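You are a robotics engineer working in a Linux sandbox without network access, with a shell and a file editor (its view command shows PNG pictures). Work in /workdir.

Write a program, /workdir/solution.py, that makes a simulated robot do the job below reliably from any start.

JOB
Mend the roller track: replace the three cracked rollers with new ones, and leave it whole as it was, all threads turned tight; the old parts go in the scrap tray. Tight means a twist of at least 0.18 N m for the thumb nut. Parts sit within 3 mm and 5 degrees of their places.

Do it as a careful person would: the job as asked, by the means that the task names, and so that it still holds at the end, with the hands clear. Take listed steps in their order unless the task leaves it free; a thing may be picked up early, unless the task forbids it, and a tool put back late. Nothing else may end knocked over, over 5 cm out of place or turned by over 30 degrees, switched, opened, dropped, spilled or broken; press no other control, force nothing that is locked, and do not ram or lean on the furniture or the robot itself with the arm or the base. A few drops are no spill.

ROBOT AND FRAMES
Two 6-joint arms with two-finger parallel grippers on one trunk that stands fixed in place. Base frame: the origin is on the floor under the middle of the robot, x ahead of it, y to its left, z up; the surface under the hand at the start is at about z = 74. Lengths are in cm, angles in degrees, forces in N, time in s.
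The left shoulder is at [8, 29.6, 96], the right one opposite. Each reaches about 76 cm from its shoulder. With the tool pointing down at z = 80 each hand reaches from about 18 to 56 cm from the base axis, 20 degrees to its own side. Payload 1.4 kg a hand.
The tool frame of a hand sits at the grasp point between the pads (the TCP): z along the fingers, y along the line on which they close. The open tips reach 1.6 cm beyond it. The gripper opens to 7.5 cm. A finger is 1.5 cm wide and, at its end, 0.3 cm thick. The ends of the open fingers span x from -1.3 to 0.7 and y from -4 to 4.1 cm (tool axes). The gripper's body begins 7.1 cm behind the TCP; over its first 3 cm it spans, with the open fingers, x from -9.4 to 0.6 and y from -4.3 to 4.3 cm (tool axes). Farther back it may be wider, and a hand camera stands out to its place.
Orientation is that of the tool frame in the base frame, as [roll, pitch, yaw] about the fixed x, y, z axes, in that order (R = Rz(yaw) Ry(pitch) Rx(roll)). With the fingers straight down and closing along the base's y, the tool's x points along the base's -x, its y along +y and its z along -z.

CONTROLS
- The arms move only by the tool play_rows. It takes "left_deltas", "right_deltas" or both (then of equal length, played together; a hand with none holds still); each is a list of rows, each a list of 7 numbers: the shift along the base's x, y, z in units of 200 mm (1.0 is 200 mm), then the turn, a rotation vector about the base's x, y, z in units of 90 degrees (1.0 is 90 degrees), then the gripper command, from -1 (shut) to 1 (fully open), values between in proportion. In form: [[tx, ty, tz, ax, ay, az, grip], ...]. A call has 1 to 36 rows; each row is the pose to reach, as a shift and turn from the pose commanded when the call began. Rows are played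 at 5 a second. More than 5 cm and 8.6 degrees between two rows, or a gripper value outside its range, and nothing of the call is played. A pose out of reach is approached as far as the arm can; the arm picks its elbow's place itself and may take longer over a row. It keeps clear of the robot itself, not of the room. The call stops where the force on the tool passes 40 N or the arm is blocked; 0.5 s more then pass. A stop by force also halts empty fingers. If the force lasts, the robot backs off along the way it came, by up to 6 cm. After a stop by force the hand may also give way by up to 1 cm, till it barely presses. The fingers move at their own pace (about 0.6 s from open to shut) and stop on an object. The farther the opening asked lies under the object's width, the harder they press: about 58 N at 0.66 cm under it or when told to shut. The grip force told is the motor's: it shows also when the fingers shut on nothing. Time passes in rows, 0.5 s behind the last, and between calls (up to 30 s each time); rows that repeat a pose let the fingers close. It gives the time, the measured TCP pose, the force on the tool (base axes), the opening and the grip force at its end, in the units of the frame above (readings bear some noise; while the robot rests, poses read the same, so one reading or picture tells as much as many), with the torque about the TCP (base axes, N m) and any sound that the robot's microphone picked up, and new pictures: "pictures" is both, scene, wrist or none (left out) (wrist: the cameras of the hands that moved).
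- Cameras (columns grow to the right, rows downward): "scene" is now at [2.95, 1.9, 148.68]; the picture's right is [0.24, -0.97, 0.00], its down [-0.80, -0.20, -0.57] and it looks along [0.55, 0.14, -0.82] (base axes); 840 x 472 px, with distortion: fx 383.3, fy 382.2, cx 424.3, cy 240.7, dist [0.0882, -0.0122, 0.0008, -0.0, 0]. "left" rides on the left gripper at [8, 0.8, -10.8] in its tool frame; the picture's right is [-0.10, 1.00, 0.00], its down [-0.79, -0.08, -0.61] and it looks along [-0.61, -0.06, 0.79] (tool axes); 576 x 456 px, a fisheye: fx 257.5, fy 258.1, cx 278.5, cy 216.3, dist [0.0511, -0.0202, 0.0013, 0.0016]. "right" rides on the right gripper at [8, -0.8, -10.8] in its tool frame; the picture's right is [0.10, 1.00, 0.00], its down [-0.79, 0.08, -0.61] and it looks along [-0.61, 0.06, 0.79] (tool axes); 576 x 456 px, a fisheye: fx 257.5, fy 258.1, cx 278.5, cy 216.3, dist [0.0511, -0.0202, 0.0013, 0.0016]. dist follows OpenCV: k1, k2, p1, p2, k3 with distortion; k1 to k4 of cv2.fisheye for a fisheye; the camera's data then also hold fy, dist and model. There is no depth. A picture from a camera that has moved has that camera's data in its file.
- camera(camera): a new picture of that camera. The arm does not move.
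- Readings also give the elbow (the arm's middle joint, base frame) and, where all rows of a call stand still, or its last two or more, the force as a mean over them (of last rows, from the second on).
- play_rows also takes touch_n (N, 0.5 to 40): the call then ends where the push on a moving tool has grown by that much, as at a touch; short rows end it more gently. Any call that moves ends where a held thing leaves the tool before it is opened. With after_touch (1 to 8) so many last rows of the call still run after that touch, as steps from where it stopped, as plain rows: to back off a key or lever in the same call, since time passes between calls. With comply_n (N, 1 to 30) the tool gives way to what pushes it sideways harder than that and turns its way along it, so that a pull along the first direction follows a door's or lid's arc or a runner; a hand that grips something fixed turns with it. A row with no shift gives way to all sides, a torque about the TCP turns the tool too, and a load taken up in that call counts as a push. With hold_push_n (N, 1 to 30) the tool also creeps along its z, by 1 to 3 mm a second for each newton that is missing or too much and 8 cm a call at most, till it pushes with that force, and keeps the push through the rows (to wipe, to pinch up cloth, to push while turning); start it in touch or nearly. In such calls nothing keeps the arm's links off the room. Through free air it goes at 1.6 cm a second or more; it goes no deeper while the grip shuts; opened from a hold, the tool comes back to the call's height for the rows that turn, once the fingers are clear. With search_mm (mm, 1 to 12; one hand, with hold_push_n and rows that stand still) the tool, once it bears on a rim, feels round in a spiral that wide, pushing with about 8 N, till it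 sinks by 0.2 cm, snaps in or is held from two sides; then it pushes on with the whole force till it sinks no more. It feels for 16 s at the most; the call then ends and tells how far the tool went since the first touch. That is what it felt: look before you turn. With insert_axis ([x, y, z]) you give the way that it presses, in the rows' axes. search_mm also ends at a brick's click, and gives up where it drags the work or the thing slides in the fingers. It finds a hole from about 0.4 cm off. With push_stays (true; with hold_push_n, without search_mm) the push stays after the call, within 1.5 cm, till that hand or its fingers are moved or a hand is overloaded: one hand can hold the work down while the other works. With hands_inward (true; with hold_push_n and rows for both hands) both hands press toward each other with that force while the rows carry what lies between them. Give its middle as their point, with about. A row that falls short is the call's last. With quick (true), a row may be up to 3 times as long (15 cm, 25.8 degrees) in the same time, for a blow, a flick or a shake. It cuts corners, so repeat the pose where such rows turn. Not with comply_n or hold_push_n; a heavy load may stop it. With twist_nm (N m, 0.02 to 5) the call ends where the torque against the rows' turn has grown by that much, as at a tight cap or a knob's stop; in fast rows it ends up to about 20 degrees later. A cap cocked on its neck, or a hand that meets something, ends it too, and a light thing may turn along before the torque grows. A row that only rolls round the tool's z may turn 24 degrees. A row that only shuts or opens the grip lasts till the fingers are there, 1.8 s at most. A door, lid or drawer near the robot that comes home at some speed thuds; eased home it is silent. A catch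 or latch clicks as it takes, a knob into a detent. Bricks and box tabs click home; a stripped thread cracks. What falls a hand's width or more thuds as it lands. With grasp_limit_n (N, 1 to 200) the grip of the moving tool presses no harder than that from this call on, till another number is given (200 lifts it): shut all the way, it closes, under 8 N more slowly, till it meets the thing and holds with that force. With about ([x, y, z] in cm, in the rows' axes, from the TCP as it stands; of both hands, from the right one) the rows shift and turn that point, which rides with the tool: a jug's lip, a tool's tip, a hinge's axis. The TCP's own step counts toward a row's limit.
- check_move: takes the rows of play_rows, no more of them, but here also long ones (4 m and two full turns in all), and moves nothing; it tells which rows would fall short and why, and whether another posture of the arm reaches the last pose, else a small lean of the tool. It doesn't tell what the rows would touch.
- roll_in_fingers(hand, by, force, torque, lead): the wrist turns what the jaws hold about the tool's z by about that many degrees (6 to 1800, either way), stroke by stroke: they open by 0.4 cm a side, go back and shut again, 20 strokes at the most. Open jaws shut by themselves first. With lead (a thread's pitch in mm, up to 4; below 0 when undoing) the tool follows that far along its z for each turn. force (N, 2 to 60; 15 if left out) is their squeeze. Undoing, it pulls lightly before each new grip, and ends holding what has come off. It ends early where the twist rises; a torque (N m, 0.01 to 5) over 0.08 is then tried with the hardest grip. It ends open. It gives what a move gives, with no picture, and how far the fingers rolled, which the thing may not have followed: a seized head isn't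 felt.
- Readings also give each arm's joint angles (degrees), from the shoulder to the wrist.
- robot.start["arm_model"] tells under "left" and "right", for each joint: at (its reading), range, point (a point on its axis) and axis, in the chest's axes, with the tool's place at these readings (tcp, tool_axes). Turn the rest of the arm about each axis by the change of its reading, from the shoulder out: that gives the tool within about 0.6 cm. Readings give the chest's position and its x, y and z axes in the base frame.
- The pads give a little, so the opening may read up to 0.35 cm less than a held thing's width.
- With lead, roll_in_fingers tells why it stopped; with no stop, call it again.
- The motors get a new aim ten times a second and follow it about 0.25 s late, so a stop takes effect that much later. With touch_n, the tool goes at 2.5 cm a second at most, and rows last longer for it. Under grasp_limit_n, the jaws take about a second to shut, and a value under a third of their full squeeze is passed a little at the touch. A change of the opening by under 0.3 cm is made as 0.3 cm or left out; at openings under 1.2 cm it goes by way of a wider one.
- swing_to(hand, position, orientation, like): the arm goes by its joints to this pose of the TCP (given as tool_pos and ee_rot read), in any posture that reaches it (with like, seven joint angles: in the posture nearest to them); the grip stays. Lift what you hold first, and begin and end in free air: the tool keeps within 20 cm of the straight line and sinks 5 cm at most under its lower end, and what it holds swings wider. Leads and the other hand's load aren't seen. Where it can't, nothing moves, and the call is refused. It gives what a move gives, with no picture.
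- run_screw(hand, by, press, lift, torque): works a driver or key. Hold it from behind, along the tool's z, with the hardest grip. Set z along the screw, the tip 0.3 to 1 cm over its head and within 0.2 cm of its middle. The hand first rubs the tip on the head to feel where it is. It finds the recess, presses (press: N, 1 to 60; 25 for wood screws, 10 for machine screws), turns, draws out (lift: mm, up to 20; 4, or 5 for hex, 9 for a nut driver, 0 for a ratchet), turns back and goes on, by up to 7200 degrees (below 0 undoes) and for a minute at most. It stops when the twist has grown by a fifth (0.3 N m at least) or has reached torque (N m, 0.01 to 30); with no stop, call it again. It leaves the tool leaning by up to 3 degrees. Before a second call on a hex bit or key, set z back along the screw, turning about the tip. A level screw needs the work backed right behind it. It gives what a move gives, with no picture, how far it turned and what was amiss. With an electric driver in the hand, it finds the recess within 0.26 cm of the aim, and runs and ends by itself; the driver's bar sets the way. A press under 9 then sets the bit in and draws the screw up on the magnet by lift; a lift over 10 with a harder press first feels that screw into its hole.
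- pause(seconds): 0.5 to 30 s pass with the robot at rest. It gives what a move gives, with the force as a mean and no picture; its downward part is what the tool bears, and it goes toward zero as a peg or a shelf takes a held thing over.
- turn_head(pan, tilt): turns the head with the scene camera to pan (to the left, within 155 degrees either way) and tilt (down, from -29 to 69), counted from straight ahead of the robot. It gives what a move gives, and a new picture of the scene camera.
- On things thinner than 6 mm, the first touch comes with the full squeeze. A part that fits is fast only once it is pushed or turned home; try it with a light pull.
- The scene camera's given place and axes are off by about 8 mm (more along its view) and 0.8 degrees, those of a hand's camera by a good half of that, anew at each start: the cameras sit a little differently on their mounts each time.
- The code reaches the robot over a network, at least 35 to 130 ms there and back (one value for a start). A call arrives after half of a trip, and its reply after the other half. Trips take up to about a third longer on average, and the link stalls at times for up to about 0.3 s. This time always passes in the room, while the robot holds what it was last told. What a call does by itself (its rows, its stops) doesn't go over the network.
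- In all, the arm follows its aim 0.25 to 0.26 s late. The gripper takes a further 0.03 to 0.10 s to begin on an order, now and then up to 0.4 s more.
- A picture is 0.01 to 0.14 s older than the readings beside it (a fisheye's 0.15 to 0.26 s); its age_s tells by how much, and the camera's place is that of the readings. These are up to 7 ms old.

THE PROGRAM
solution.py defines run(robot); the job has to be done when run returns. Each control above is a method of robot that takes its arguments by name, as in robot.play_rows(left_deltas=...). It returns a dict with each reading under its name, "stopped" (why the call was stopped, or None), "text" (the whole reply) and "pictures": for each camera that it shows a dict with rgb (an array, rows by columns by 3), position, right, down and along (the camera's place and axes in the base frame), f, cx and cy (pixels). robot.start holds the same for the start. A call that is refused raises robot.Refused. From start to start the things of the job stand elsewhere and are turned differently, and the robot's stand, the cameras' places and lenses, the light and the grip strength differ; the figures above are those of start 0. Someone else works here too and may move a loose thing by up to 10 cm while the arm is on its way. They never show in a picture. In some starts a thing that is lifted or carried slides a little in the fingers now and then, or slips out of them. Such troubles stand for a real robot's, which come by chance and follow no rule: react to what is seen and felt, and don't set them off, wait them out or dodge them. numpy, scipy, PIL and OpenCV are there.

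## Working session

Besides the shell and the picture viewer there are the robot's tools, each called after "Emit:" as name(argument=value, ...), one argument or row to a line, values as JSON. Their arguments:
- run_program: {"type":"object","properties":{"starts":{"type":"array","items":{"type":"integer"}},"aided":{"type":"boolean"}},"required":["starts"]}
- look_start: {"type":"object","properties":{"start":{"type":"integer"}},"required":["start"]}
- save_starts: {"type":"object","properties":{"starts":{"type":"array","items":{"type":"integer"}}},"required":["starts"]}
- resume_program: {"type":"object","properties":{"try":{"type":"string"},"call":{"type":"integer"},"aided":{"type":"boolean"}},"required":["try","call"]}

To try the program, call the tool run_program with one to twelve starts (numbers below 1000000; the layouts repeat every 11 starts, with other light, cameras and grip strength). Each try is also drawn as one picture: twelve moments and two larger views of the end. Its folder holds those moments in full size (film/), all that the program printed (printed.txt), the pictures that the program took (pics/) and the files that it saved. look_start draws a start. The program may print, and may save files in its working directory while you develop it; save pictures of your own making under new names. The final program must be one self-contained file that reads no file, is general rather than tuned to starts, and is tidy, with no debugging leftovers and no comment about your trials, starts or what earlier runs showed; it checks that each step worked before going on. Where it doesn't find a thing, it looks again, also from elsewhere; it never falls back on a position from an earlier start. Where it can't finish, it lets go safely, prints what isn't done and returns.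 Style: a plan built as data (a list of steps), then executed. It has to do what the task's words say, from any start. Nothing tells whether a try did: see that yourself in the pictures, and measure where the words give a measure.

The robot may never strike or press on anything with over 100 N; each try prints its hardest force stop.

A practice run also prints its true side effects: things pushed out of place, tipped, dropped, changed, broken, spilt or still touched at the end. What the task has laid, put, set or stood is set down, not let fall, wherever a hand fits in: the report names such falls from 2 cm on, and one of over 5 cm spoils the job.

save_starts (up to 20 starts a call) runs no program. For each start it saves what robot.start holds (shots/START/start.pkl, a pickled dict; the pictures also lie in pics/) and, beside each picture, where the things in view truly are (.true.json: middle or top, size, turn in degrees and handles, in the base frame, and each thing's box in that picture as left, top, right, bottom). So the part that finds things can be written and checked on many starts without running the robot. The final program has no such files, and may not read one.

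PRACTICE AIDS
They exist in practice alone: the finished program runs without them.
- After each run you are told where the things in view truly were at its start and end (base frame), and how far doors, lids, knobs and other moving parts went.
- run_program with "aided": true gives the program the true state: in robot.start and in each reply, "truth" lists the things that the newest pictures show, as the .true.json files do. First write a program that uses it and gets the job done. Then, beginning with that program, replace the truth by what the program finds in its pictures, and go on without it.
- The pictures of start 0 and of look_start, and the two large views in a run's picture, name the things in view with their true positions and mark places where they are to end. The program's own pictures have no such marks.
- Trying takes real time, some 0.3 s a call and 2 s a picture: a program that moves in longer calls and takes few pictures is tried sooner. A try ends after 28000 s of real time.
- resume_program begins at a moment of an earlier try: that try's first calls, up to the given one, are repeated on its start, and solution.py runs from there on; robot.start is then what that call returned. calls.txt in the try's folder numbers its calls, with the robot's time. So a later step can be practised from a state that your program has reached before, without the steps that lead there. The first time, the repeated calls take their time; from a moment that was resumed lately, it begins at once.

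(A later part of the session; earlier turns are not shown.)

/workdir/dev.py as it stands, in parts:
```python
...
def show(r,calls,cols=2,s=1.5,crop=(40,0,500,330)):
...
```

Emit:
run_program(
  starts=[15,16,17,18,19,20,21,22,23,24,25,26],
)

```text
start 15: the program ran to its end; ended at 1010 s after 472 calls; force stops 0; side effects: none; picture: runs/022_start15/film.png
truly, at the start (base frame, cm): track frame middle [53.7, 13.9, 77.6], turned -84.0 degrees; blue roller middle [41.2, 48.3, 76.4], turned -59.0 degrees; blue roller middle [53.0, 21.7, 78.0], turned -84.0 degrees; blue roller middle [43.8, 43.8, 76.4], turned -59.0 degrees; blue roller middle [54.0, 11.4, 78.0], turned -84.0 degrees; blue roller middle [54.5, 6.2, 78.0], turned -84.0 degrees; blue roller middle [46.5, 39.4, 76.4], turned -59.0 degrees; guide bar middle [45.1, 13.1, 79.4], turned -84.0 degrees; guide bar middle [62.4, 14.8, 79.4], turned -84.0 degrees; thumb nut middle [45.1, 13.1, 80.9], turned -84.0 degrees; thumb nut middle [62.4, 14.8, 80.9], turned -84.0 degrees; cracked roller middle [52.5, 26.9, 78.0], turned -84.0 degrees; cracked roller middle [53.5, 16.5, 78.0], turned -84.0 degrees; cracked roller middle [55.0, 1.0, 78.0], turned -84.0 degrees; scrap top [52.8, -13.3, 74.4], turned -90.0 degrees; scrap tray middle [52.8, -13.3, 76.0], turned -90.0 degrees
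truly, at the end (base frame, cm): track frame middle [53.7, 13.9, 77.6], turned -84.0 degrees; blue roller middle [55.0, 1.0, 78.0], turned -85.0 degrees; blue roller middle [53.0, 21.8, 78.0], turned -84.0 degrees; blue roller middle [53.6, 16.6, 78.0], turned -84.0 degrees; blue roller middle [54.0, 11.3, 78.0], turned -84.0 degrees; blue roller middle [54.5, 6.1, 78.0], turned -84.0 degrees; blue roller middle [52.6, 26.9, 78.0], turned -84.0 degrees; guide bar middle [45.0, 13.0, 79.4], turned -84.0 degrees; guide bar middle [62.4, 14.8, 79.4], turned -84.0 degrees; thumb nut middle [45.1, 13.1, 80.9], turned 19.0 degrees; thumb nut middle [62.4, 14.8, 80.9], turned -84.0 degrees; cracked roller middle [52.7, -18.2, 76.0], turned -90.0 degrees; cracked roller middle [52.2, -10.8, 76.0], turned -95.0 degrees; cracked roller middle [53.0, -15.0, 76.0], turned -89.0 degrees; scrap top [52.7, -13.2, 74.4], turned -90.0 degrees; glasses case middle [37.8, -42.0, 75.8], turned -3.0 degrees
The track is mended.
pics 149 real 1100s

start 16: the program ran to its end; ended at 1014 s after 492 calls; force stops 0; side effects: none; picture: runs/022_start16/film.png
truly, at the start (base frame, cm): track frame middle [54.6, 13.3, 77.6], turned -86.0 degrees; blue roller middle [53.8, 48.0, 76.4], turned -100.0 degrees; blue roller middle [54.0, 21.1, 78.0], turned -86.0 degrees; blue roller middle [52.9, 42.9, 76.4], turned -100.0 degrees; blue roller middle [54.8, 10.7, 78.0], turned -86.0 degrees; blue roller middle [55.1, 5.6, 78.0], turned -86.0 degrees; blue roller middle [52.1, 37.8, 76.4], turned -100.0 degrees; guide bar middle [45.9, 12.7, 79.4], turned -86.0 degrees; guide bar middle [63.3, 14.0, 79.4], turned -86.0 degrees; thumb nut middle [45.9, 12.7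, 80.9], turned -86.0 degrees; thumb nut middle [63.3, 14.0, 80.9], turned -86.0 degrees; cracked roller middle [53.6, 26.3, 78.0], turned -86.0 degrees; cracked roller middle [54.4, 15.9, 78.0], turned -86.0 degrees; cracked roller middle [55.5, 0.4, 78.0], turned -86.0 degrees; scrap top [52.8, -13.3, 74.4], turned -90.0 degrees; roller rest middle [52.9, 42.8, 74.6], turned -100.0 degrees
truly, at the end (base frame, cm): track frame middle [54.6, 13.3, 77.6], turned -86.0 degrees; blue roller middle [55.5, 0.4, 78.0], turned -86.0 degrees; blue roller middle [54.0, 21.0, 78.0], turned -86.0 degrees; blue roller middle [54.2, 16.0, 78.0], turned -86.0 degrees; blue roller middle [54.8, 10.7, 78.0], turned -86.0 degrees; blue roller middle [55.1, 5.5, 78.0], turned -86.0 degrees; blue roller middle [53.5, 26.4, 78.0], turned -86.0 degrees; guide bar middle [45.9, 12.6, 79.4], turned -85.0 degrees; guide bar middle [63.2, 14.0, 79.4], turned -86.0 degrees; thumb nut middle [45.9, 12.7, 80.9], turned 14.0 degrees; thumb nut middle [63.2, 14.0, 80.9], turned -86.0 degrees; cracked roller middle [54.1, -17.8, 76.0], turned -89.0 degrees; cracked roller middle [52.6, -8.8, 76.0], turned -97.0 degrees; cracked roller middle [54.1, -13.9, 76.0], turned -93.0 degrees; scrap top [52.7, -12.9, 74.4], turned -91.0 degrees; glasses case middle [37.8, -42.0, 75.8], turned -3.0 degrees
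The track is mended.
pics 161 real 1132s

start 17: the program ran to its end; ended at 969 s after 454 calls; force stops 0; side effects: none; picture: runs/022_start17/film.png
truly, at the start (base frame, cm): track frame middle [54.3, 14.0, 77.6], turned -86.0 degrees; blue roller middle [40.2, 46.5, 76.4], turned -83.0 degrees; blue roller middle [53.7, 21.8, 78.0], turned -86.0 degrees; blue roller middle [40.8, 41.3, 76.4], turned -83.0 degrees; blue roller middle [54.5, 11.4, 78.0], turned -86.0 degrees; blue roller middle [54.8, 6.2, 78.0], turned -86.0 degrees; blue roller middle [41.5, 36.1, 76.4], turned -83.0 degrees; guide bar middle [45.6, 13.4, 79.4], turned -86.0 degrees; guide bar middle [63.0, 14.6, 79.4], turned -86.0 degrees; thumb nut middle [45.6, 13.4, 80.9], turned -86.0 degrees; thumb nut middle [63.0, 14.6, 80.9], turned -86.0 degrees; cracked roller middle [53.4, 27.0, 78.0], turned -86.0 degrees; cracked roller middle [54.1, 16.6, 78.0], turned -86.0 degrees; cracked roller middle [55.2, 1.1, 78.0], turned -86.0 degrees; scrap top [52.8, -13.3, 74.4], turned -90.0 degrees; roller rest middle [40.8, 41.2, 74.6], turned -83.0 degrees
truly, at the end (base frame, cm): track frame middle [54.3, 14.0, 77.6], turned -86.0 degrees; blue roller middle [54.1, 16.6, 78.0], turned -86.0 degrees; blue roller middle [53.7, 21.7, 78.0], turned -86.0 degrees; blue roller middle [55.2, 1.1, 78.0], turned -86.0 degrees; blue roller middle [54.4, 11.3, 78.0], turned -86.0 degrees; blue roller middle [54.8, 6.2, 78.0], turned -86.0 degrees; blue roller middle [53.3, 27.1, 78.0], turned -86.0 degrees; guide bar middle [45.7, 13.3, 79.4], turned -86.0 degrees; guide bar middle [62.9, 14.6, 79.4], turned -86.0 degrees; thumb nut middle [45.6, 13.4, 80.9],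 turned 7.0 degrees; thumb nut middle [62.9, 14.6, 80.9], turned -86.0 degrees; cracked roller middle [54.2, -17.0, 76.0], turned -89.0 degrees; cracked roller middle [54.3, -9.1, 76.0], turned -98.0 degrees; cracked roller middle [52.8, -12.9, 76.0], turned -91.0 degrees; scrap top [53.0, -12.8, 74.4], turned -91.0 degrees; glasses case middle [37.8, -42.0, 75.8], turned -3.0 degrees
The track is mended.
pics 142 real 1074s

start 18: the program ran to its end; ended at 631 s after 249 calls; force stops 0; side effects: none; picture: runs/022_start18/film.png
truly, at the start (base frame, cm): track frame middle [54.8, 12.6, 77.6], turned -85.0 degrees; blue roller middle [41.7, 47.7, 76.4], turned -78.0 degrees; blue roller middle [54.1, 20.4, 78.0], turned -85.0 degrees; blue roller middle [42.8, 42.6, 76.4], turned -78.0 degrees; blue roller middle [55.0, 10.0, 78.0], turned -85.0 degrees; blue roller middle [55.5, 4.8, 78.0], turned -85.0 degrees; blue roller middle [43.9, 37.6, 76.4], turned -78.0 degrees; guide bar middle [46.1, 11.8, 79.4], turned -85.0 degrees; guide bar middle [63.5, 13.4, 79.4], turned -85.0 degrees; thumb nut middle [46.1, 11.8, 80.9], turned -85.0 degrees; thumb nut middle [63.5, 13.4, 80.9], turned -85.0 degrees; cracked roller middle [53.6, 25.6, 78.0], turned -85.0 degrees; cracked roller middle [54.6, 15.2, 78.0], turned -85.0 degrees; cracked roller middle [56.0, -0.3, 78.0], turned -85.0 degrees; scrap top [52.8, -13.3, 74.4], turned -90.0 degrees; roller rest middle [42.8, 42.6, 74.6], turned -78.0 degrees
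truly, at the end (base frame, cm): track frame middle [54.8, 12.6, 77.6], turned -85.0 degrees; blue roller middle [41.7, 47.7, 76.4], turned -78.0 degrees; blue roller middle [54.1, 20.5, 78.0], turned -85.0 degrees; blue roller middle [42.8, 42.6, 76.4], turned -78.0 degrees; blue roller middle [55.0, 10.1, 78.0], turned -85.0 degrees; blue roller middle [55.5, 4.9, 78.0], turned -85.0 degrees; blue roller middle [43.9, 37.6, 76.4], turned -78.0 degrees; guide bar middle [37.7, 11.3, 75.0], turned -87.0 degrees; guide bar middle [63.4, 13.4, 79.4], turned -85.0 degrees; thumb nut middle [40.8, 11.7, 74.7], turned -116.0 degrees; thumb nut middle [63.4, 13.4, 80.9], turned -85.0 degrees; cracked roller middle [53.6, 25.6, 78.0], turned -85.0 degrees; cracked roller middle [54.5, 15.3, 78.0], turned -85.0 degrees; cracked roller middle [56.0, -0.3, 78.0], turned -85.0 degrees; scrap top [52.8, -13.3, 74.4], turned -90.0 degrees; glasses case middle [37.8, -42.0, 75.8], turned -3.0 degrees
Could not take off the near guide bar: stopped in row 6 (left hand): the held thing left the tool
Could not take off the near guide bar: the guide bar is not to be seen
Could not take off the near guide bar: the guide bar is not to be seen
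Could not take off the near guide bar: the guide bar is not to be seen
Not done: take off the near guide bar; scrap cracked roller 1; fit a sound roller as number 1; scrap cracked roller 3; fit a sound roller as number 3; scrap cracked roller 6; fit a sound roller as number 6; check the rollers; put the guide bar back; start the thumb nut; tighten the thumb nut; check the rollers once more; look the track over and clear the hand
pics 85 real 617s

start 19: the program ran to its end; ended at 1126 s after 561 calls; force stops 0; side effects: none; picture: runs/022_start19/film.png
truly, at the start (base frame, cm): track frame middle [54.6, 13.6, 77.6], turned -89.0 degrees; blue roller middle [46.8, 49.1, 76.4], turned -62.0 degrees; blue roller middle [54.4, 21.4, 78.0], turned -89.0 degrees; blue roller middle [49.3, 44.5, 76.4], turned -62.0 degrees; blue roller middle [54.6, 11.0, 78.0], turned -89.0 degrees; blue roller middle [54.7, 5.8, 78.0], turned -89.0 degrees; blue roller middle [51.7, 39.9, 76.4], turned -62.0 degrees; guide bar middle [45.9, 13.4, 79.4], turned -89.0 degrees; guide bar middle [63.3, 13.8, 79.4], turned -89.0 degrees; thumb nut middle [45.9, 13.4, 80.9], turned -89.0 degrees; thumb nut middle [63.3, 13.8, 80.9], turned -89.0 degrees; cracked roller middle [54.3, 26.6, 78.0], turned -89.0 degrees; cracked roller middle [54.5, 16.2, 78.0], turned -89.0 degrees; cracked roller middle [54.8, 0.6, 78.0], turned -89.0 degrees; scrap top [52.8, -13.3, 74.4], turned -90.0 degrees; scrap tray middle [52.8, -13.3, 76.0], turned -90.0 degrees
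truly, at the end (base frame, cm): track frame middle [54.5, 13.6, 77.6], turned -89.0 degrees; blue roller middle [54.8, 0.6, 78.0], turned -89.0 degrees; blue roller middle [54.4, 21.3, 78.0], turned -89.0 degrees; blue roller middle [54.4, 16.3, 78.0], turned -89.0 degrees; blue roller middle [54.6, 10.9, 78.0], turned -89.0 degrees; blue roller middle [54.7, 5.7, 78.0], turned -89.0 degrees; blue roller middle [54.4, 26.7, 78.0], turned -89.0 degrees; guide bar middle [45.9, 13.4, 79.4], turned -88.0 degrees; guide bar middle [63.2, 13.8, 79.4], turned -89.0 degrees; thumb nut middle [45.9, 13.4, 80.9], turned 18.0 degrees; thumb nut middle [63.2, 13.8, 80.9], turned -89.0 degrees; cracked roller middle [52.5, -16.7, 76.0], turned -85.0 degrees; cracked roller middle [52.8, -8.3, 76.0], turned -96.0 degrees; cracked roller middle [52.1, -12.3, 76.0], turned -91.0 degrees; scrap top [52.8, -12.8, 74.4], turned -91.0 degrees; glasses case middle [37.8, -42.0, 75.8], turned -3.0 degrees
Could not scrap cracked roller 1: the place is out of reach
Could not fit a sound roller as number 1: the place is out of reach
The track is mended.
pics 177 real 1264s

start 20: the program ran to its end; ended at 1094 s after 532 calls; force stops 0; side effects: none; picture: runs/022_start20/film.png
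truly, at the start (base frame, cm): track frame middle [53.4, 18.4, 77.6], turned -83.0 degrees; blue roller middle [52.0, 55.5, 76.4], turned -84.0 degrees; blue roller middle [52.4, 26.1, 78.0], turned -83.0 degrees; blue roller middle [52.5, 50.4, 76.4], turned -84.0 degrees; blue roller middle [53.7, 15.8, 78.0], turned -83.0 degrees; blue roller middle [54.4, 10.6, 78.0], turned -83.0 degrees; blue roller middle [53.1, 45.2, 76.4], turned -84.0 degrees; guide bar middle [44.8, 17.3, 79.4], turned -83.0 degrees; guide bar middle [62.0, 19.5, 79.4], turned -83.0 degrees; thumb nut middle [44.8, 17.3, 80.9], turned -83.0 degrees; thumb nut middle [62.0, 19.5, 80.9], turned -83.0 degrees; cracked roller middle [51.7, 31.3, 78.0], turned -83.0 degrees; cracked roller middle [53.1, 21.0, 78.0], turned -83.0 degrees; cracked roller middle [55.1, 5.5, 78.0], turned -83.0 degrees; scrap top [52.8, -8.3, 74.4], turned -90.0 degrees; scrap tray middle [52.8, -8.3, 76.0], turned -90.0 degrees
truly, at the end (base frame, cm): track frame middle [53.4, 18.4, 77.6], turned -83.0 degrees; blue roller middle [55.1, 5.6, 78.0], turned -83.0 degrees; blue roller middle [52.4, 26.2, 78.0], turned -83.0 degrees; blue roller middle [53.1, 21.0, 78.0], turned -82.0 degrees; blue roller middle [53.7, 15.9, 78.0], turned -83.0 degrees; blue roller middle [54.4, 10.7, 78.0], turned -83.0 degrees; blue roller middle [51.6, 31.3, 78.0], turned -83.0 degrees; guide bar middle [44.8, 17.2, 79.4], turned -83.0 degrees; guide bar middle [62.0, 19.5, 79.4], turned -83.0 degrees; thumb nut middle [44.8, 17.3, 80.9], turned 12.0 degrees; thumb nut middle [62.0, 19.5, 80.9], turned -83.0 degrees; cracked roller middle [52.3, -13.2, 76.0], turned -91.0 degrees; cracked roller middle [52.6, -4.9, 76.0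], turned -100.0 degrees; cracked roller middle [52.2, -9.1, 76.0], turned -91.0 degrees; scrap top [52.8, -8.1, 74.4], turned -91.0 degrees; glasses case middle [37.8, -37.0, 75.8], turned -3.0 degrees
Could not start the thumb nut: the thumb nut has shifted in the fingers
Could not take stock: stopped in row 20 (left hand): the held thing left the tool
The track is mended.
pics 169 real 1196s

start 21: the program ran to its end; ended at 996 s after 460 calls; force stops 0; side effects: none; picture: runs/022_start21/film.png
truly, at the start (base frame, cm): track frame middle [53.9, 13.4, 77.6], turned -81.0 degrees; blue roller middle [46.5, 48.8, 76.4], turned -95.0 degrees; blue roller middle [52.7, 21.1, 78.0], turned -81.0 degrees; blue roller middle [46.0, 43.6, 76.4], turned -95.0 degrees; blue roller middle [54.3, 10.9, 78.0], turned -81.0 degrees; blue roller middle [55.1, 5.7, 78.0], turned -81.0 degrees; blue roller middle [45.6, 38.5, 76.4], turned -95.0 degrees; guide bar middle [45.3, 12.1, 79.4], turned -81.0 degrees; guide bar middle [62.5, 14.8, 79.4], turned -81.0 degrees; thumb nut middle [45.3, 12.1, 80.9], turned -81.0 degrees; thumb nut middle [62.5, 14.8, 80.9], turned -81.0 degrees; cracked roller middle [51.9, 26.3, 78.0], turned -81.0 degrees; cracked roller middle [53.5, 16.0, 78.0], turned -81.0 degrees; cracked roller middle [55.9, 0.6, 78.0], turned -81.0 degrees; scrap top [52.8, -13.3, 74.4], turned -90.0 degrees; scrap tray middle [52.8, -13.3, 76.0], turned -90.0 degrees
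truly, at the end (base frame, cm): track frame middle [53.9, 13.4, 77.6], turned -81.0 degrees; blue roller middle [55.9, 0.7, 78.0], turned -81.0 degrees; blue roller middle [52.7, 21.2, 78.0], turned -81.0 degrees; blue roller middle [53.5, 16.1, 78.0], turned -81.0 degrees; blue roller middle [54.3, 11.0, 78.0], turned -81.0 degrees; blue roller middle [55.1, 5.8, 78.0], turned -81.0 degrees; blue roller middle [52.1, 26.4, 78.0], turned -81.0 degrees; guide bar middle [45.4, 12.1, 79.4], turned -81.0 degrees; guide bar middle [62.5, 14.8, 79.4], turned -81.0 degrees; thumb nut middle [45.3, 12.1, 80.9], turned 13.0 degrees; thumb nut middle [62.5, 14.8, 80.9], turned -81.0 degrees; cracked roller middle [53.9, -17.9, 76.0], turned -91.0 degrees; cracked roller middle [52.8, -8.7, 76.0], turned -99.0 degrees; cracked roller middle [54.4, -12.9, 76.0], turned -91.0 degrees; scrap top [52.8, -12.9, 74.4], turned -92.0 degrees; glasses case middle [37.8, -42.0, 75.8], turned -3.0 degrees
The track is mended.
pics 147 real 1123s

start 22: the program ran to its end; ended at 1238 s after 601 calls; force stops 0; side effects: none; picture: runs/022_start22/film.png
truly, at the start (base frame, cm): track frame middle [54.3, 12.7, 77.6], turned -84.0 degrees; blue roller middle [41.6, 46.4, 76.4], turned -66.0 degrees; blue roller middle [53.5, 20.5, 78.0], turned -84.0 degrees; blue roller middle [43.8, 41.7, 76.4], turned -66.0 degrees; blue roller middle [54.5, 10.1, 78.0], turned -84.0 degrees; blue roller middle [55.0, 4.9, 78.0], turned -84.0 degrees; blue roller middle [45.9, 36.9, 76.4], turned -66.0 degrees; guide bar middle [45.6, 11.9, 79.4], turned -84.0 degrees; guide bar middle [62.9, 13.5, 79.4], turned -84.0 degrees; thumb nut middle [45.6, 11.9, 80.9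], turned -84.0 degrees; thumb nut middle [62.9, 13.5, 80.9], turned -84.0 degrees; cracked roller middle [53.0, 25.6, 78.0], turned -84.0 degrees; cracked roller middle [54.0, 15.3, 78.0], turned -84.0 degrees; cracked roller middle [55.5, -0.2, 78.0], turned -84.0 degrees; scrap top [52.8, -13.3, 74.4], turned -90.0 degrees; roller rest middle [43.8, 41.6, 74.6], turned -66.0 degrees
truly, at the end (base frame, cm): track frame middle [54.2, 12.7, 77.6], turned -84.0 degrees; blue roller middle [54.2, 15.3, 78.0], turned -84.0 degrees; blue roller middle [53.5, 20.5, 78.0], turned -84.0 degrees; blue roller middle [55.5, -0.2, 78.0], turned -84.0 degrees; blue roller middle [54.5, 10.2, 78.0], turned -84.0 degrees; blue roller middle [55.0, 5.0, 78.0], turned -84.0 degrees; blue roller middle [53.2, 25.7, 78.0], turned -84.0 degrees; guide bar middle [45.7, 11.8, 79.4], turned -84.0 degrees; guide bar middle [62.9, 13.5, 79.4], turned -84.0 degrees; thumb nut middle [45.6, 11.9, 80.9], turned 6.0 degrees; thumb nut middle [62.9, 13.5, 80.9], turned -84.0 degrees; cracked roller middle [53.1, -17.9, 76.0], turned -86.0 degrees; cracked roller middle [52.8, -9.1, 76.0], turned -91.0 degrees; cracked roller middle [52.7, -12.7, 76.0], turned -88.0 degrees; scrap top [52.8, -13.3, 74.4], turned -90.0 degrees; glasses case middle [37.8, -42.0, 75.8], turned -3.0 degrees
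Could not scrap cracked roller 1: the scrap tray is not to be seen
Could not scrap the loose cracked roller: the scrap tray is not to be seen
The track is mended.
pics 194 real 1405s

start 23: the program ran to its end; ended at 1001 s after 517 calls; force stops 0; side effects: none; picture: runs/022_start23/film.png
truly, at the start (base frame, cm): track frame middle [55.5, 19.2, 77.6], turned -86.0 degrees; blue roller middle [49.3, 51.7, 76.4], turned -95.0 degrees; blue roller middle [54.9, 27.0, 78.0], turned -86.0 degrees; blue roller middle [48.9, 46.5, 76.4], turned -95.0 degrees; blue roller middle [55.6, 16.6, 78.0], turned -86.0 degrees; blue roller middle [56.0, 11.4, 78.0], turned -86.0 degrees; blue roller middle [48.5, 41.3, 76.4], turned -95.0 degrees; guide bar middle [46.8, 18.6, 79.4], turned -86.0 degrees; guide bar middle [64.1, 19.8, 79.4], turned -86.0 degrees; thumb nut middle [46.8, 18.6, 80.9], turned -86.0 degrees; thumb nut middle [64.1, 19.8, 80.9], turned -86.0 degrees; cracked roller middle [54.5, 32.2, 78.0], turned -86.0 degrees; cracked roller middle [55.3, 21.8, 78.0], turned -86.0 degrees; cracked roller middle [56.4, 6.2, 78.0], turned -86.0 degrees; scrap top [57.8, -8.3, 74.4], turned -90.0 degrees; roller rest middle [48.9, 46.4, 74.6], turned -95.0 degrees
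truly, at the end (base frame, cm): track frame middle [55.4, 19.2, 77.6], turned -86.0 degrees; blue roller middle [56.4, 6.3, 78.0], turned -86.0 degrees; blue roller middle [54.9, 26.9, 78.0], turned -86.0 degrees; blue roller middle [55.1, 21.9, 78.0], turned -86.0 degrees; blue roller middle [55.6, 16.5, 78.0], turned -86.0 degrees; blue roller middle [56.0, 11.4, 78.0], turned -86.0 degrees; blue roller middle [54.4, 32.2, 78.0], turned -86.0 degrees; guide bar middle [46.8, 18.5, 79.4], turned -86.0 degrees; guide bar middle [64.1, 19.8, 79.4], turned -86.0 degrees; thumb nut middle [46.7, 18.6, 80.9], turned -118.0 degrees; thumb nut middle [64.1, 19.8, 80.9], turned -86.0 degrees; cracked roller middle [57.1, -11.7, 76.0], turned -90.0 degrees; cracked roller middle [59.4, -3.6, 76.0], turned -97.0 degrees; cracked roller middle [57.3, -7.5, 76.0], turned -91.0 degrees; scrap top [57.7, -7.9, 74.4], turned -91.0 degrees; glasses case middle [42.8, -37.0, 75.8], turned -3.0 degrees
The track is mended.
pics 151 real 1193s

start 24: the program ran to its end; ended at 1100 s after 556 calls; force stops 0; side effects: none; picture: runs/022_start24/film.png
truly, at the start (base frame, cm): track frame middle [53.8, 13.7, 77.6], turned -80.0 degrees; blue roller middle [56.9, 49.8, 76.4], turned -120.0 degrees; blue roller middle [52.4, 21.4, 78.0], turned -80.0 degrees; blue roller middle [54.3, 45.3, 76.4], turned -120.0 degrees; blue roller middle [54.2, 11.1, 78.0], turned -80.0 degrees; blue roller middle [55.2, 6.0, 78.0], turned -80.0 degrees; blue roller middle [51.7, 40.8, 76.4], turned -120.0 degrees; guide bar middle [45.2, 12.1, 79.4], turned -80.0 degrees; guide bar middle [62.3, 15.2, 79.4], turned -80.0 degrees; thumb nut middle [45.2, 12.1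, 80.9], turned -80.0 degrees; thumb nut middle [62.3, 15.2, 80.9], turned -80.0 degrees; cracked roller middle [51.4, 26.5, 78.0], turned -80.0 degrees; cracked roller middle [53.3, 16.2, 78.0], turned -80.0 degrees; cracked roller middle [56.1, 0.9, 78.0], turned -80.0 degrees; scrap top [52.8, -13.3, 74.4], turned -90.0 degrees; scrap tray middle [52.8, -13.3, 76.0], turned -90.0 degrees
truly, at the end (base frame, cm): track frame middle [53.8, 13.7, 77.6], turned -80.0 degrees; blue roller middle [56.0, 1.0, 78.0], turned -80.0 degrees; blue roller middle [52.4, 21.4, 78.0], turned -80.0 degrees; blue roller middle [53.3, 16.2, 78.0], turned -80.0 degrees; blue roller middle [54.2, 11.2, 78.0], turned -80.0 degrees; blue roller middle [55.1, 6.1, 78.0], turned -80.0 degrees; blue roller middle [51.4, 26.5, 78.0], turned -79.0 degrees; guide bar middle [45.3, 12.1, 79.4], turned -80.0 degrees; guide bar middle [62.3, 15.2, 79.4], turned -80.0 degrees; thumb nut middle [45.2, 12.1, 80.9], turned 16.0 degrees; thumb nut middle [62.3, 15.2, 80.9], turned -80.0 degrees; cracked roller middle [52.2, -17.6, 76.0], turned -87.0 degrees; cracked roller middle [52.3, -9.5, 76.0], turned -98.0 degrees; cracked roller middle [52.3, -13.8, 76.0], turned -91.0 degrees; scrap top [52.8, -13.1, 74.4], turned -91.0 degrees; glasses case middle [37.8, -42.0, 75.8], turned -3.0 degrees
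The track is mended.
pics 167 real 1274s

start 25: the program ran to its end; ended at 1032 s after 494 calls; force stops 0; side effects: none; picture: runs/022_start25/film.png
truly, at the start (base frame, cm): track frame middle [53.1, 19.4, 77.6], turned -84.0 degrees; blue roller middle [53.9, 53.0, 76.4], turned -95.0 degrees; blue roller middle [52.4, 27.1, 78.0], turned -84.0 degrees; blue roller middle [53.4, 47.8, 76.4], turned -95.0 degrees; blue roller middle [53.4, 16.8, 78.0], turned -84.0 degrees; blue roller middle [53.9, 11.6, 78.0], turned -84.0 degrees; blue roller middle [52.9, 42.6, 76.4], turned -95.0 degrees; guide bar middle [44.5, 18.5, 79.4], turned -84.0 degrees; guide bar middle [61.8, 20.2, 79.4], turned -84.0 degrees; thumb nut middle [44.5, 18.5, 80.9], turned -84.0 degrees; thumb nut middle [61.8, 20.2, 80.9], turned -84.0 degrees; cracked roller middle [51.9, 32.3, 78.0], turned -84.0 degrees; cracked roller middle [52.9, 22.0, 78.0], turned -84.0 degrees; cracked roller middle [54.4, 6.4, 78.0], turned -84.0 degrees; scrap top [52.8, -8.3, 74.4], turned -90.0 degrees; scrap tray middle [52.8, -8.3, 76.0], turned -90.0 degrees
truly, at the end (base frame, cm): track frame middle [53.1, 19.4, 77.6], turned -84.0 degrees; blue roller middle [54.2, 6.5, 78.0], turned -84.0 degrees; blue roller middle [52.4, 27.2, 78.0], turned -84.0 degrees; blue roller middle [52.9, 22.0, 78.0], turned -84.0 degrees; blue roller middle [53.4, 16.9, 78.0], turned -84.0 degrees; blue roller middle [53.9, 11.5, 78.0], turned -84.0 degrees; blue roller middle [52.0, 32.4, 78.0], turned -84.0 degrees; guide bar middle [44.5, 18.5, 79.4], turned -84.0 degrees; guide bar middle [61.8, 20.2, 79.4], turned -84.0 degrees; thumb nut middle [44.5, 18.5, 80.9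], turned 9.0 degrees; thumb nut middle [61.8, 20.2, 80.9], turned -84.0 degrees; cracked roller middle [52.2, -13.2, 76.0], turned -91.0 degrees; cracked roller middle [52.4, -4.8, 76.0], turned -100.0 degrees; cracked roller middle [52.3, -9.5, 76.0], turned -92.0 degrees; scrap top [52.7, -8.1, 74.4], turned -91.0 degrees; glasses case middle [37.8, -37.0, 75.8], turned -3.0 degrees
Could not take off the near guide bar: stopped in row 3 (left hand): the held thing left the tool
The track is mended.
pics 160 real 1183s

start 26: the program ran to its end; ended at 1111 s after 543 calls; force stops 0; side effects: none; picture: runs/022_start26/film.png
truly, at the start (base frame, cm): track frame middle [53.7, 13.9, 77.6], turned -84.0 degrees; blue roller middle [41.2, 48.3, 76.4], turned -59.0 degrees; blue roller middle [53.0, 21.7, 78.0], turned -84.0 degrees; blue roller middle [43.8, 43.8, 76.4], turned -59.0 degrees; blue roller middle [54.0, 11.4, 78.0], turned -84.0 degrees; blue roller middle [54.5, 6.2, 78.0], turned -84.0 degrees; blue roller middle [46.5, 39.4, 76.4], turned -59.0 degrees; guide bar middle [45.1, 13.1, 79.4], turned -84.0 degrees; guide bar middle [62.4, 14.8, 79.4], turned -84.0 degrees; thumb nut middle [45.1, 13.1, 80.9], turned -84.0 degrees; thumb nut middle [62.4, 14.8, 80.9], turned -84.0 degrees; cracked roller middle [52.5, 26.9, 78.0], turned -84.0 degrees; cracked roller middle [53.5, 16.5, 78.0], turned -84.0 degrees; cracked roller middle [55.0, 1.0, 78.0], turned -84.0 degrees; scrap top [52.8, -13.3, 74.4], turned -90.0 degrees; roller rest middle [43.9, 43.8, 74.6], turned -59.0 degrees
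truly, at the end (base frame, cm): track frame middle [53.7, 13.9, 77.6], turned -84.0 degrees; blue roller middle [54.8, 1.0, 78.0], turned -84.0 degrees; blue roller middle [52.9, 21.8, 78.0], turned -84.0 degrees; blue roller middle [53.5, 16.6, 78.0], turned -84.0 degrees; blue roller middle [53.9, 11.4, 78.0], turned -84.0 degrees; blue roller middle [54.4, 6.3, 78.0], turned -84.0 degrees; blue roller middle [52.5, 26.9, 78.0], turned -84.0 degrees; guide bar middle [45.0, 13.2, 79.4], turned -84.0 degrees; guide bar middle [62.4, 14.8, 79.4], turned -84.0 degrees; thumb nut middle [45.0, 13.1, 80.9], turned 4.0 degrees; thumb nut middle [62.4, 14.8, 80.9], turned -84.0 degrees; cracked roller middle [52.1, -16.8, 76.0], turned -86.0 degrees; cracked roller middle [52.1, -8.7, 76.0], turned -96.0 degrees; cracked roller middle [51.9, -13.0, 76.0], turned -91.0 degrees; scrap top [52.7, -13.1, 74.4], turned -91.0 degrees; glasses case middle [37.8, -42.0, 75.8], turned -3.0 degrees
Could not scrap cracked roller 1: the place is out of reach
Could not scrap the loose cracked roller: the place is out of reach
Could not fit a sound roller as number 1: the place is out of reach
The track is mended.
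pics 164 real 1240s
```

```bash
cd /workdir; cat runs/022_start18/log.txt | cut -c1-260; for s in 19 20 22 25 26; do echo == $s; grep -B6 -A8 TROUBLE runs/022_start$s/log.txt | cut -c1-330; done
```

```text
[5 12s] track in scene (0.8059653103906909, 545)
[7 19s] sighting 0.94 [55.6  12.14 74.77 -1.36 -3.4   7.97]
[9 23s] sighting 0.94 [55.48 12.5  74.8  -1.04  0.05  8.73]
[11 28s] sighting 0.98 [53.99 11.3  74.34 -2.58  0.17  8.66]
[13 33s] sighting 0.88 [55.22 11.93 74.25 -3.03 -0.87  7.81]
[15 41s] sighting 0.91 [54.94 13.1  74.63  2.57 -2.64  7.68]
[15 41s] survey [ 0.05  0.3   0.04 -0.27  0.58  3.76] [55.27 11.99 74.61 -0.63 -2.57  4.43] ['pale', 'blue', 'pale', 'blue', 'blue', 'pale', 'blue', 'blue', 'blue'] [array([45.2, 37.4, 76.4]), array([44.3, 42.5, 76.4]), array([42.5, 47.3, 76.4])] [ 54.8 -14.5 
[15 41s] STEP take off the near thumb nut
[23 52s] take thumb nut [-0.    0.03  0.01 -0.04  0.03 -0.05]
[84 228s] nut bias 14 [-0.02 -0.13  0.  ]
[85 229s] pull 0.12 [-0.1 -0.7 -6. ]
[91 243s] nut bias 15 [-0.03 -0.12 -0.  ]
[92 244s] pull 0.05 [ 1.2 -0.6 -6.8]
[98 257s] nut bias 16 [-0.01 -0.06  0.  ]
[99 258s] pull 0.85 [-1.3  0.5  0. ]
[106 275s] lowered thumb nut [-0.06  0.02  0.03 -0.2  -0.02 -0.2 ] [0.7 0.4 1.5]
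[109 277s] STEP take off the near guide bar
[111 281s] sits guide bar 0.0 0.99 124 0.14
[119 291s] take guide bar [-0.02 -0.01 -0.06 -0.13 -0.13  0.16]
[125 298s] bar bias [-0.11 -0.22  0.04] 1.65
[128 302s]   !! ['stopped in row 6 (left hand): the held thing left the tool; the commanded pose is now the measured one']
[128 302s] TROUBLE take off the near guide bar stopped in row 6 (left hand): the held thing left the tool [('remove_bar', 1339), ('put_aside', 1061), ('lower', 1051), ('travel', 940), ('settle', 509), ('press', 498), ('play', 467)]
[133 310s] track in scene (0.9384417658476917, 719)
[135 317s] sits sound roller 7.8 0.85 90 0.24
[137 321s] sits sound roller -2.6 0.95 91 0.22
[137 321s] sits sound roller -7.8 0.9 98 0.15
[137 321s] STEP take off the near guide bar
[139 327s] spot guide bar [] 0
[143 340s] spot guide bar [] 0
[145 344s] spot guide bar [] 0
[149 357s] spot guide bar [] 0
[151 361s] spot guide bar [] 0
[155 374s] spot guide bar [] 0
[159 387s] spot guide bar [] 0
[165 404s] spot guide bar [] 0
[167 408s] spot guide bar [] 0
[167 408s] TROUBLE take off the near guide bar the guide bar is not to be seen [('remove_bar', 1325), ('find', 998)]
[172 418s] track in scene (0.9451182106955518, 727)
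[174 424s] sits sound roller 7.8 0.88 103 0.33
[176 428s] sits sound roller -2.6 0.94 95 0.19
[176 428s] sits sound roller -7.8 0.91 100 0.14
[176 428s] STEP take off the near guide bar
[178 434s] spot guide bar [] 0
[182 447s] spot guide bar [] 0
[184 451s] spot guide bar [] 0
[188 464s] spot guide bar [] 0
[190 468s] spot guide bar [] 0
[194 481s] spot guide bar [] 0
[198 494s] spot guide bar [] 0
[204 511s] spot guide bar [] 0
[206 515s] spot guide bar [] 0
[206 515s] TROUBLE take off the near guide bar the guide bar is not to be seen [('remove_bar', 1325), ('find', 998)]
[211 524s] track in scene (0.9408921129625216, 722)
[213 531s] sits sound roller 7.8 0.87 98 0.28
[215 535s] sits sound roller -2.6 0.94 95 0.25
[215 535s] sits sound roller -7.8 0.92 105 0.18
[215 535s] STEP take off the near guide bar
[217 541s] spot guide bar [] 0
[221 554s] spot guide bar [] 0
[223 558s] spot guide bar [] 0
[227 571s] spot guide bar [] 0
[229 574s] spot guide bar [] 0
[233 587s] spot guide bar [] 0
[237 600s] spot guide bar [] 0
[243 618s] spot guide bar [] 0
[245 621s] spot guide bar [] 0
[245 621s] TROUBLE take off the near guide bar the guide bar is not to be seen [('remove_bar', 1325), ('find', 998)]
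[249 631s] END
== 19
[159 358s] spot scrap tray [(0.64, 0.33, 175, array([ 53.17, -14.04,  76.73,  -0.3 ,   0.39,  -0.24]), np.float64(0.8))] 6
[159 358s] tray 00000000000000000000000000000000000000000000000000000000000000000
[159 358s] tray 00000000000000000000000000000000000000000000000000000000000000000
[159 358s] tray 00000000000000000000000000000000000000000000000000000000000000000
[159 358s] lane -3.9
[160 360s]   !! ['left hand out of reach, approached as far as the arm can: row 3 (row 3: the arm is stretched; short by 0.4 cm and 1.0 degrees)']
[160 360s] TROUBLE scrap cracked roller 1 the place is out of reach [('scrap_roller', 1410), ('lower', 1051), ('travel', 940), ('settle', 509), ('press', 498), ('play', 467)]
[162 362s]   !! ['left hand out of reach, approached as far as the arm can: row 3 (row 3: the arm is stretched; short by 0.7 cm and 0.0 degrees)']
[165 370s] track in scene (0.9616778871010815, 661)
[165 370s] STEP scrap the loose cracked roller
[167 379s] spot scrap tray [(0.62, 0.31, 172, array([ 53.16, -14.06,  76.69,  -0.46,   0.48,  -0.14]), np.float64(0.0))] 6
[167 379s] tray 00000000000000000000000000000000000000000000000000000000000000000
[167 379s] tray 00000000000000000000000000000000000000000000000000000000000000000
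[167 379s] tray 00000000000000000000000000000000000000000000000000000000000000000
[167 379s] lane -3.9
[171 390s] lowered cracked roller [-0.13  0.22 -0.19  0.28  0.27  0.07] [ 0.1 -0.5  0.1]
[173 392s] STEP fit a sound roller as number 1
[174 393s]   !! ['left hand out of reach, approached as far as the arm can: row 2 (row 2: the arm is stretched; short by 1.2 cm and 0.0 degrees)']
[174 393s] TROUBLE fit a sound roller as number 1 the place is out of reach [('fit_roller', 1420), ('find', 997), ('look_for', 991), ('travel', 940), ('settle', 509), ('press', 498), ('play', 467)]
[177 396s]   !! ['left hand out of reach, approached as far as the arm can: row 3 (row 3: the arm is stretched; short by 0.7 cm and 0.0 degrees)']
[180 405s] track in scene (0.961336943637312, 662)
[182 412s] sits sound roller 7.8 0.89 101 0.29
[184 416s] sits sound roller -2.6 0.92 93 0.16
[184 416s] sits sound roller -7.8 0.87 95 0.13
[184 416s] STEP fit a sound roller as number 1
[186 421s] spot sound roller [(0.88, 0.8, 213, array([51.97, 40.08, 76.37,  0.2 , -0.84, 27.66]), np.float64(0.3))] 1
[197 437s] take sound roller [-0.06 -0.03 -0.09 -0.07  0.11 -0.22]
== 20
[365 706s] STEP start the thumb nut
[367 709s] spot thumb nut [(0.92, 0.86, 65, array([37.71, 16.85, 74.54,  0.14,  0.49,  7.93]), np.float64(0.2))] 1
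[373 717s] take thumb nut [-0.04 -0.04  0.04  0.11  0.12  0.17]
[377 720s] slid thumb nut [-0.04 -0.04  0.08  0.04 -0.2  -0.04]
[380 730s] held unseen thumb nut 0.55 0.47 26
[380 730s] held unseen thumb nut 0.55 0.47 26
[380 730s] TROUBLE start the thumb nut the thumb nut has shifted in the fingers [('start_nut', 1268), ('bring', 958), ('steer', 945), ('locate', 956)]
[384 738s] track in scene (0.9602432665994884, 713)
[385 743s]   !! ['stopped in row 20 (left hand): the held thing left the tool; the commanded pose is now the measured one']
[385 743s] TROUBLE take stock stopped in row 20 (left hand): the held thing left the tool [('take_stock', 1165), ('put_aside', 1061), ('lower', 1051), ('travel', 940), ('settle', 509), ('press', 498), ('play', 467)]
[390 752s] track in scene (0.9708106606233768, 724)
[392 758s] sits sound roller 7.8 0.99 67 0.15
[392 758s] sits sound roller 13.0 0.99 58 0.09
[392 758s] sits sound roller 2.6 0.95 55 0.16
[394 762s] sits sound roller -2.6 0.98 62 0.18
[394 762s] sits sound roller -7.8 0.98 67 0.13
[394 762s] sits sound roller -13.0 0.98 56 0.05
[394 762s] STEP start the thumb nut
== 22
[155 349s] draw [ 6.31 13.13  3.84] [-0.1 -0.5  0. ]
[159 357s] spot scrap tray [] 0
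[165 375s] spot scrap tray [] 0
[168 384s]   !! ['left hand out of reach, approached as far as the arm can: row 16 (row 16: the arm is stretched; short by 0.7 cm and 1.0 degrees)']
[169 384s] spot scrap tray [] 0
[175 403s] spot scrap tray [] 0
[179 414s] TROUBLE scrap cracked roller 1 the scrap tray is not to be seen [('scrap_roller', 1403), ('find', 998)]
[183 420s] track in scene (0.942795651248775, 638)
[183 420s] STEP scrap the loose cracked roller
[186 430s] spot scrap tray [] 0
[192 448s] spot scrap tray [] 0
[195 457s]   !! ['left hand out of reach, approached as far as the arm can: row 15 (row 15: the arm is stretched; short by 0.3 cm and 0.0 degrees)']
[196 457s] spot scrap tray [] 0
[202 476s] spot scrap tray [] 0
[206 487s] TROUBLE scrap the loose cracked roller the scrap tray is not to be seen [('scrap_roller', 1403), ('find', 998)]
[210 493s] track in scene (0.9500250045028141, 651)
[210 493s] STEP scrap the loose cracked roller
[213 503s] spot scrap tray [] 0
[219 521s] spot scrap tray [(0.62, 0.48, 120, array([ 53.04, -14.99,  77.48,   0.1 ,  -0.48,   0.26]), np.float64(3.0))] 1
[219 521s] tray 00000000000000000000000000000000000000000000000000000000000000000
[219 521s] tray 00000000000000000000000000000000000000000000000000000000000000000
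[219 521s] tray 00000000000000000000000000000000000000000000000000000000000000000
[219 521s] lane -3.9
== 25
[104 278s] lowered thumb nut [-0.1   0.    0.13 -0.06  0.16 -0.1 ] [0.1 0.5 1.5]
[107 281s] STEP take off the near guide bar
[109 284s] sits guide bar 0.0 1.0 127 0.12
[115 292s] take guide bar [-0.02  0.08 -0.06 -0.02 -0.05  0.15]
[121 300s] bar bias [-0.09  0.07  0.04] 1.82
[122 301s]   !! ['stopped in row 3 (left hand): the held thing left the tool; the commanded pose is now the measured one']
[122 301s] TROUBLE take off the near guide bar stopped in row 3 (left hand): the held thing left the tool [('remove_bar', 1338), ('lift', 1027), ('move', 494), ('play', 467)]
[127 310s] track in scene (0.7665678050262266, 571)
[129 316s] sits sound roller 7.8 0.52 74 0.44
[131 320s] sits sound roller -2.6 0.49 62 0.45
[131 320s] sits sound roller -7.8 0.52 72 0.42
[133 324s] sits sound roller -2.6 0.53 74 0.49
[133 324s] STEP take off the near guide bar
[135 330s] spot guide bar [(0.98, 0.96, 209, array([44.53, 18.18, 79.52, -0.39, -0.01,  5.78]), np.float64(0.4))] 7
[143 341s] take guide bar [ 0.08  0.04  0.08 -0.11  0.07 -0.1 ]
== 26
[158 358s] spot scrap tray [(0.65, 0.31, 178, array([ 53.07, -14.34,  76.91,  -0.46,   0.11,  -0.82]), np.float64(1.1))] 6
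[158 358s] tray 00000000000000000000000000000000000000000000000000000000000000000
[158 358s] tray 00000000000000000000000000000000000000000000000000000000000000000
[158 358s] tray 00000000000000000000000000000000000000000000000000000000000000000
[158 358s] lane -3.9
[159 360s]   !! ['left hand out of reach, approached as far as the arm can: row 3 (row 3: the arm is stretched; short by 0.4 cm and 1.0 degrees)']
[159 360s] TROUBLE scrap cracked roller 1 the place is out of reach [('scrap_roller', 1410), ('lower', 1051), ('travel', 940), ('settle', 509), ('press', 498), ('play', 467)]
[161 362s]   !! ['left hand out of reach, approached as far as the arm can: row 2 (row 2: the arm is stretched; short by 0.9 cm and 0.0 degrees)']
[164 370s] track in scene (0.9413437138647035, 644)
[164 370s] STEP scrap the loose cracked roller
[166 379s] spot scrap tray [(0.65, 0.31, 178, array([ 53.07, -14.35,  76.92,  -0.41,   0.19,  -0.75]), np.float64(0.0))] 7
[166 379s] tray 00000000000000000000000000000000000000000000000000000000000000000
[166 379s] tray 00000000000000000000000000000000000000000000000000000000000000000
[166 379s] tray 00000000000000000000000000000000000000000000000000000000000000000
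[166 379s] lane -3.9
[167 381s]   !! ['left hand out of reach, approached as far as the arm can: row 4 (row 4: the arm is stretched; short by 0.4 cm and 0.0 degrees)']
[167 381s] TROUBLE scrap the loose cracked roller the place is out of reach [('scrap_roller', 1410), ('lower', 1051), ('travel', 940), ('settle', 509), ('press', 498), ('play', 467)]
[169 383s]   !! ['left hand out of reach, approached as far as the arm can: row 2 (row 2: the arm is stretched; short by 0.9 cm and 0.0 degrees)']
[172 392s] track in scene (0.9389387350501467, 641)
[172 392s] STEP scrap the loose cracked roller
[174 401s] spot scrap tray [(0.66, 0.51, 157, array([ 52.79, -14.4 ,  76.85,  -0.41,  -0.31,  -0.06]), np.float64(0.3))] 6
[174 401s] tray 00000000000000000000000000000000000000000000000000000000000000000
[174 401s] tray 00000000000000000000000000000000000000000000000000000000000000000
[174 401s] tray 00000000000000000000000000000000000000000000000000000000000000000
[174 401s] lane -3.9
[178 412s] lowered cracked roller [-0.18  0.2  -0.19  0.49  0.39 -0.13] [ 0.5 -0.4  2. ]
[180 414s] STEP fit a sound roller as number 1
[181 415s]   !! ['left hand out of reach, approached as far as the arm can: row 2 (row 2: the arm is stretched; short by 1.2 cm and 0.0 degrees)']
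[181 415s] TROUBLE fit a sound roller as number 1 the place is out of reach [('fit_roller', 1420), ('find', 997), ('look_for', 991), ('travel', 940), ('settle', 509), ('press', 498), ('play', 467)]
[184 419s]   !! ['left hand out of reach, approached as far as the arm can: row 3 (row 3: the arm is stretched; short by 0.7 cm and 0.0 degrees)']
[187 427s] track in scene (0.937252153700646, 640)
[189 434s] sits sound roller 7.8 0.89 102 0.23
[191 438s] sits sound roller -2.6 0.92 93 0.21
[191 438s] sits sound roller -7.8 0.9 99 0.17
[191 438s] STEP fit a sound roller as number 1
[193 443s] spot sound roller [(0.87, 0.8, 212, array([46.87, 39.45, 76.54,  0.28, -1.04, 30.31]), np.float64(0.5))] 1
[201 454s] take sound roller [ 0.08  0.09 -0.03  0.09 -0.03 -0.02]
```

View /workdir/runs/022_start18/film.png

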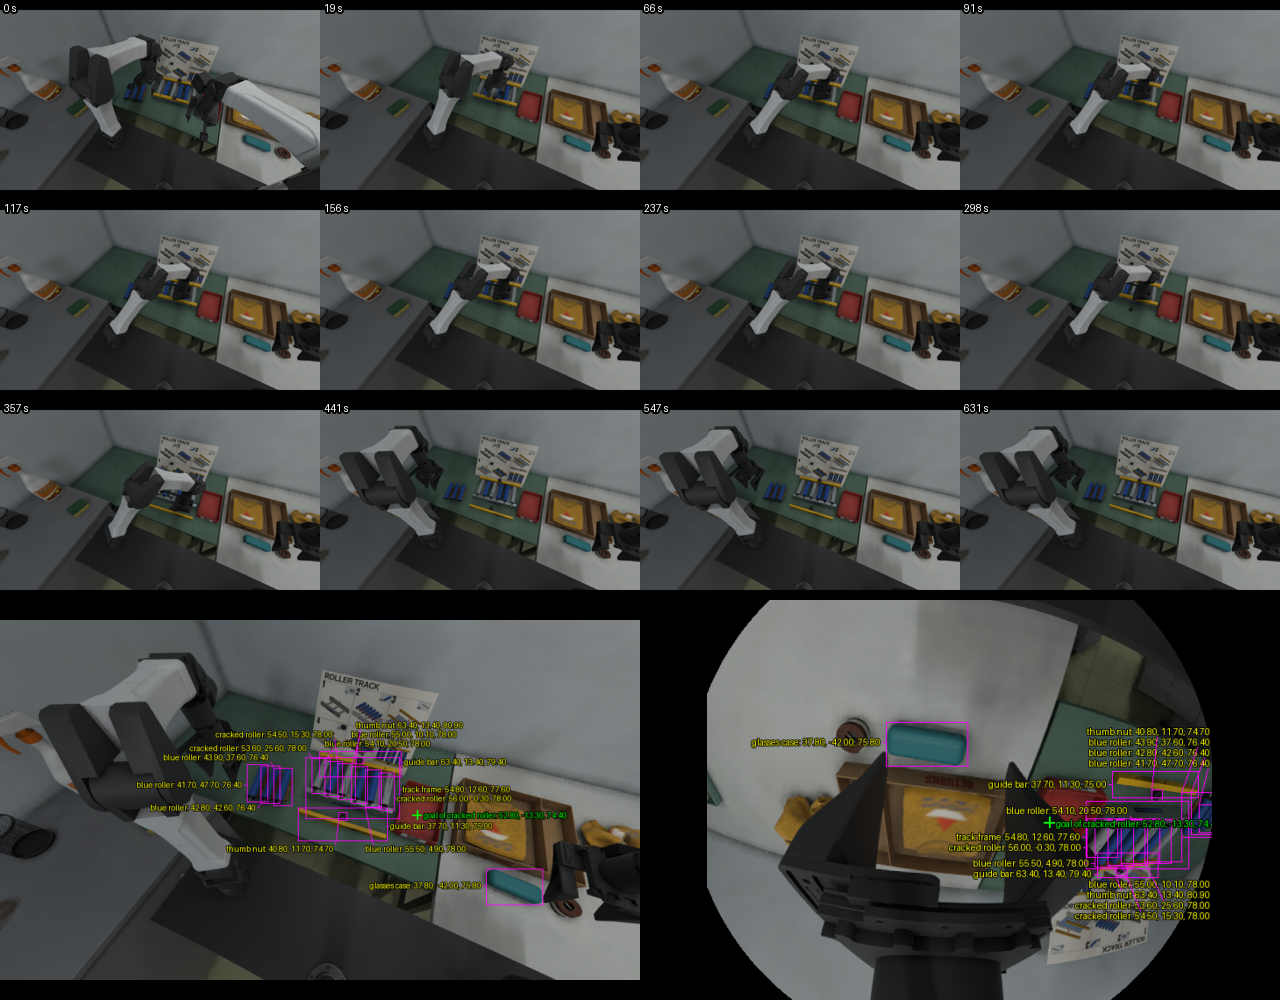

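```bash
cd /workdir; cat > t10.py <<'E'
from dev import *
show('022_start18',[139,143,145,149],2,1.3,(20,0,540,380))
E
python t10.py
```

```text
(no output)
```

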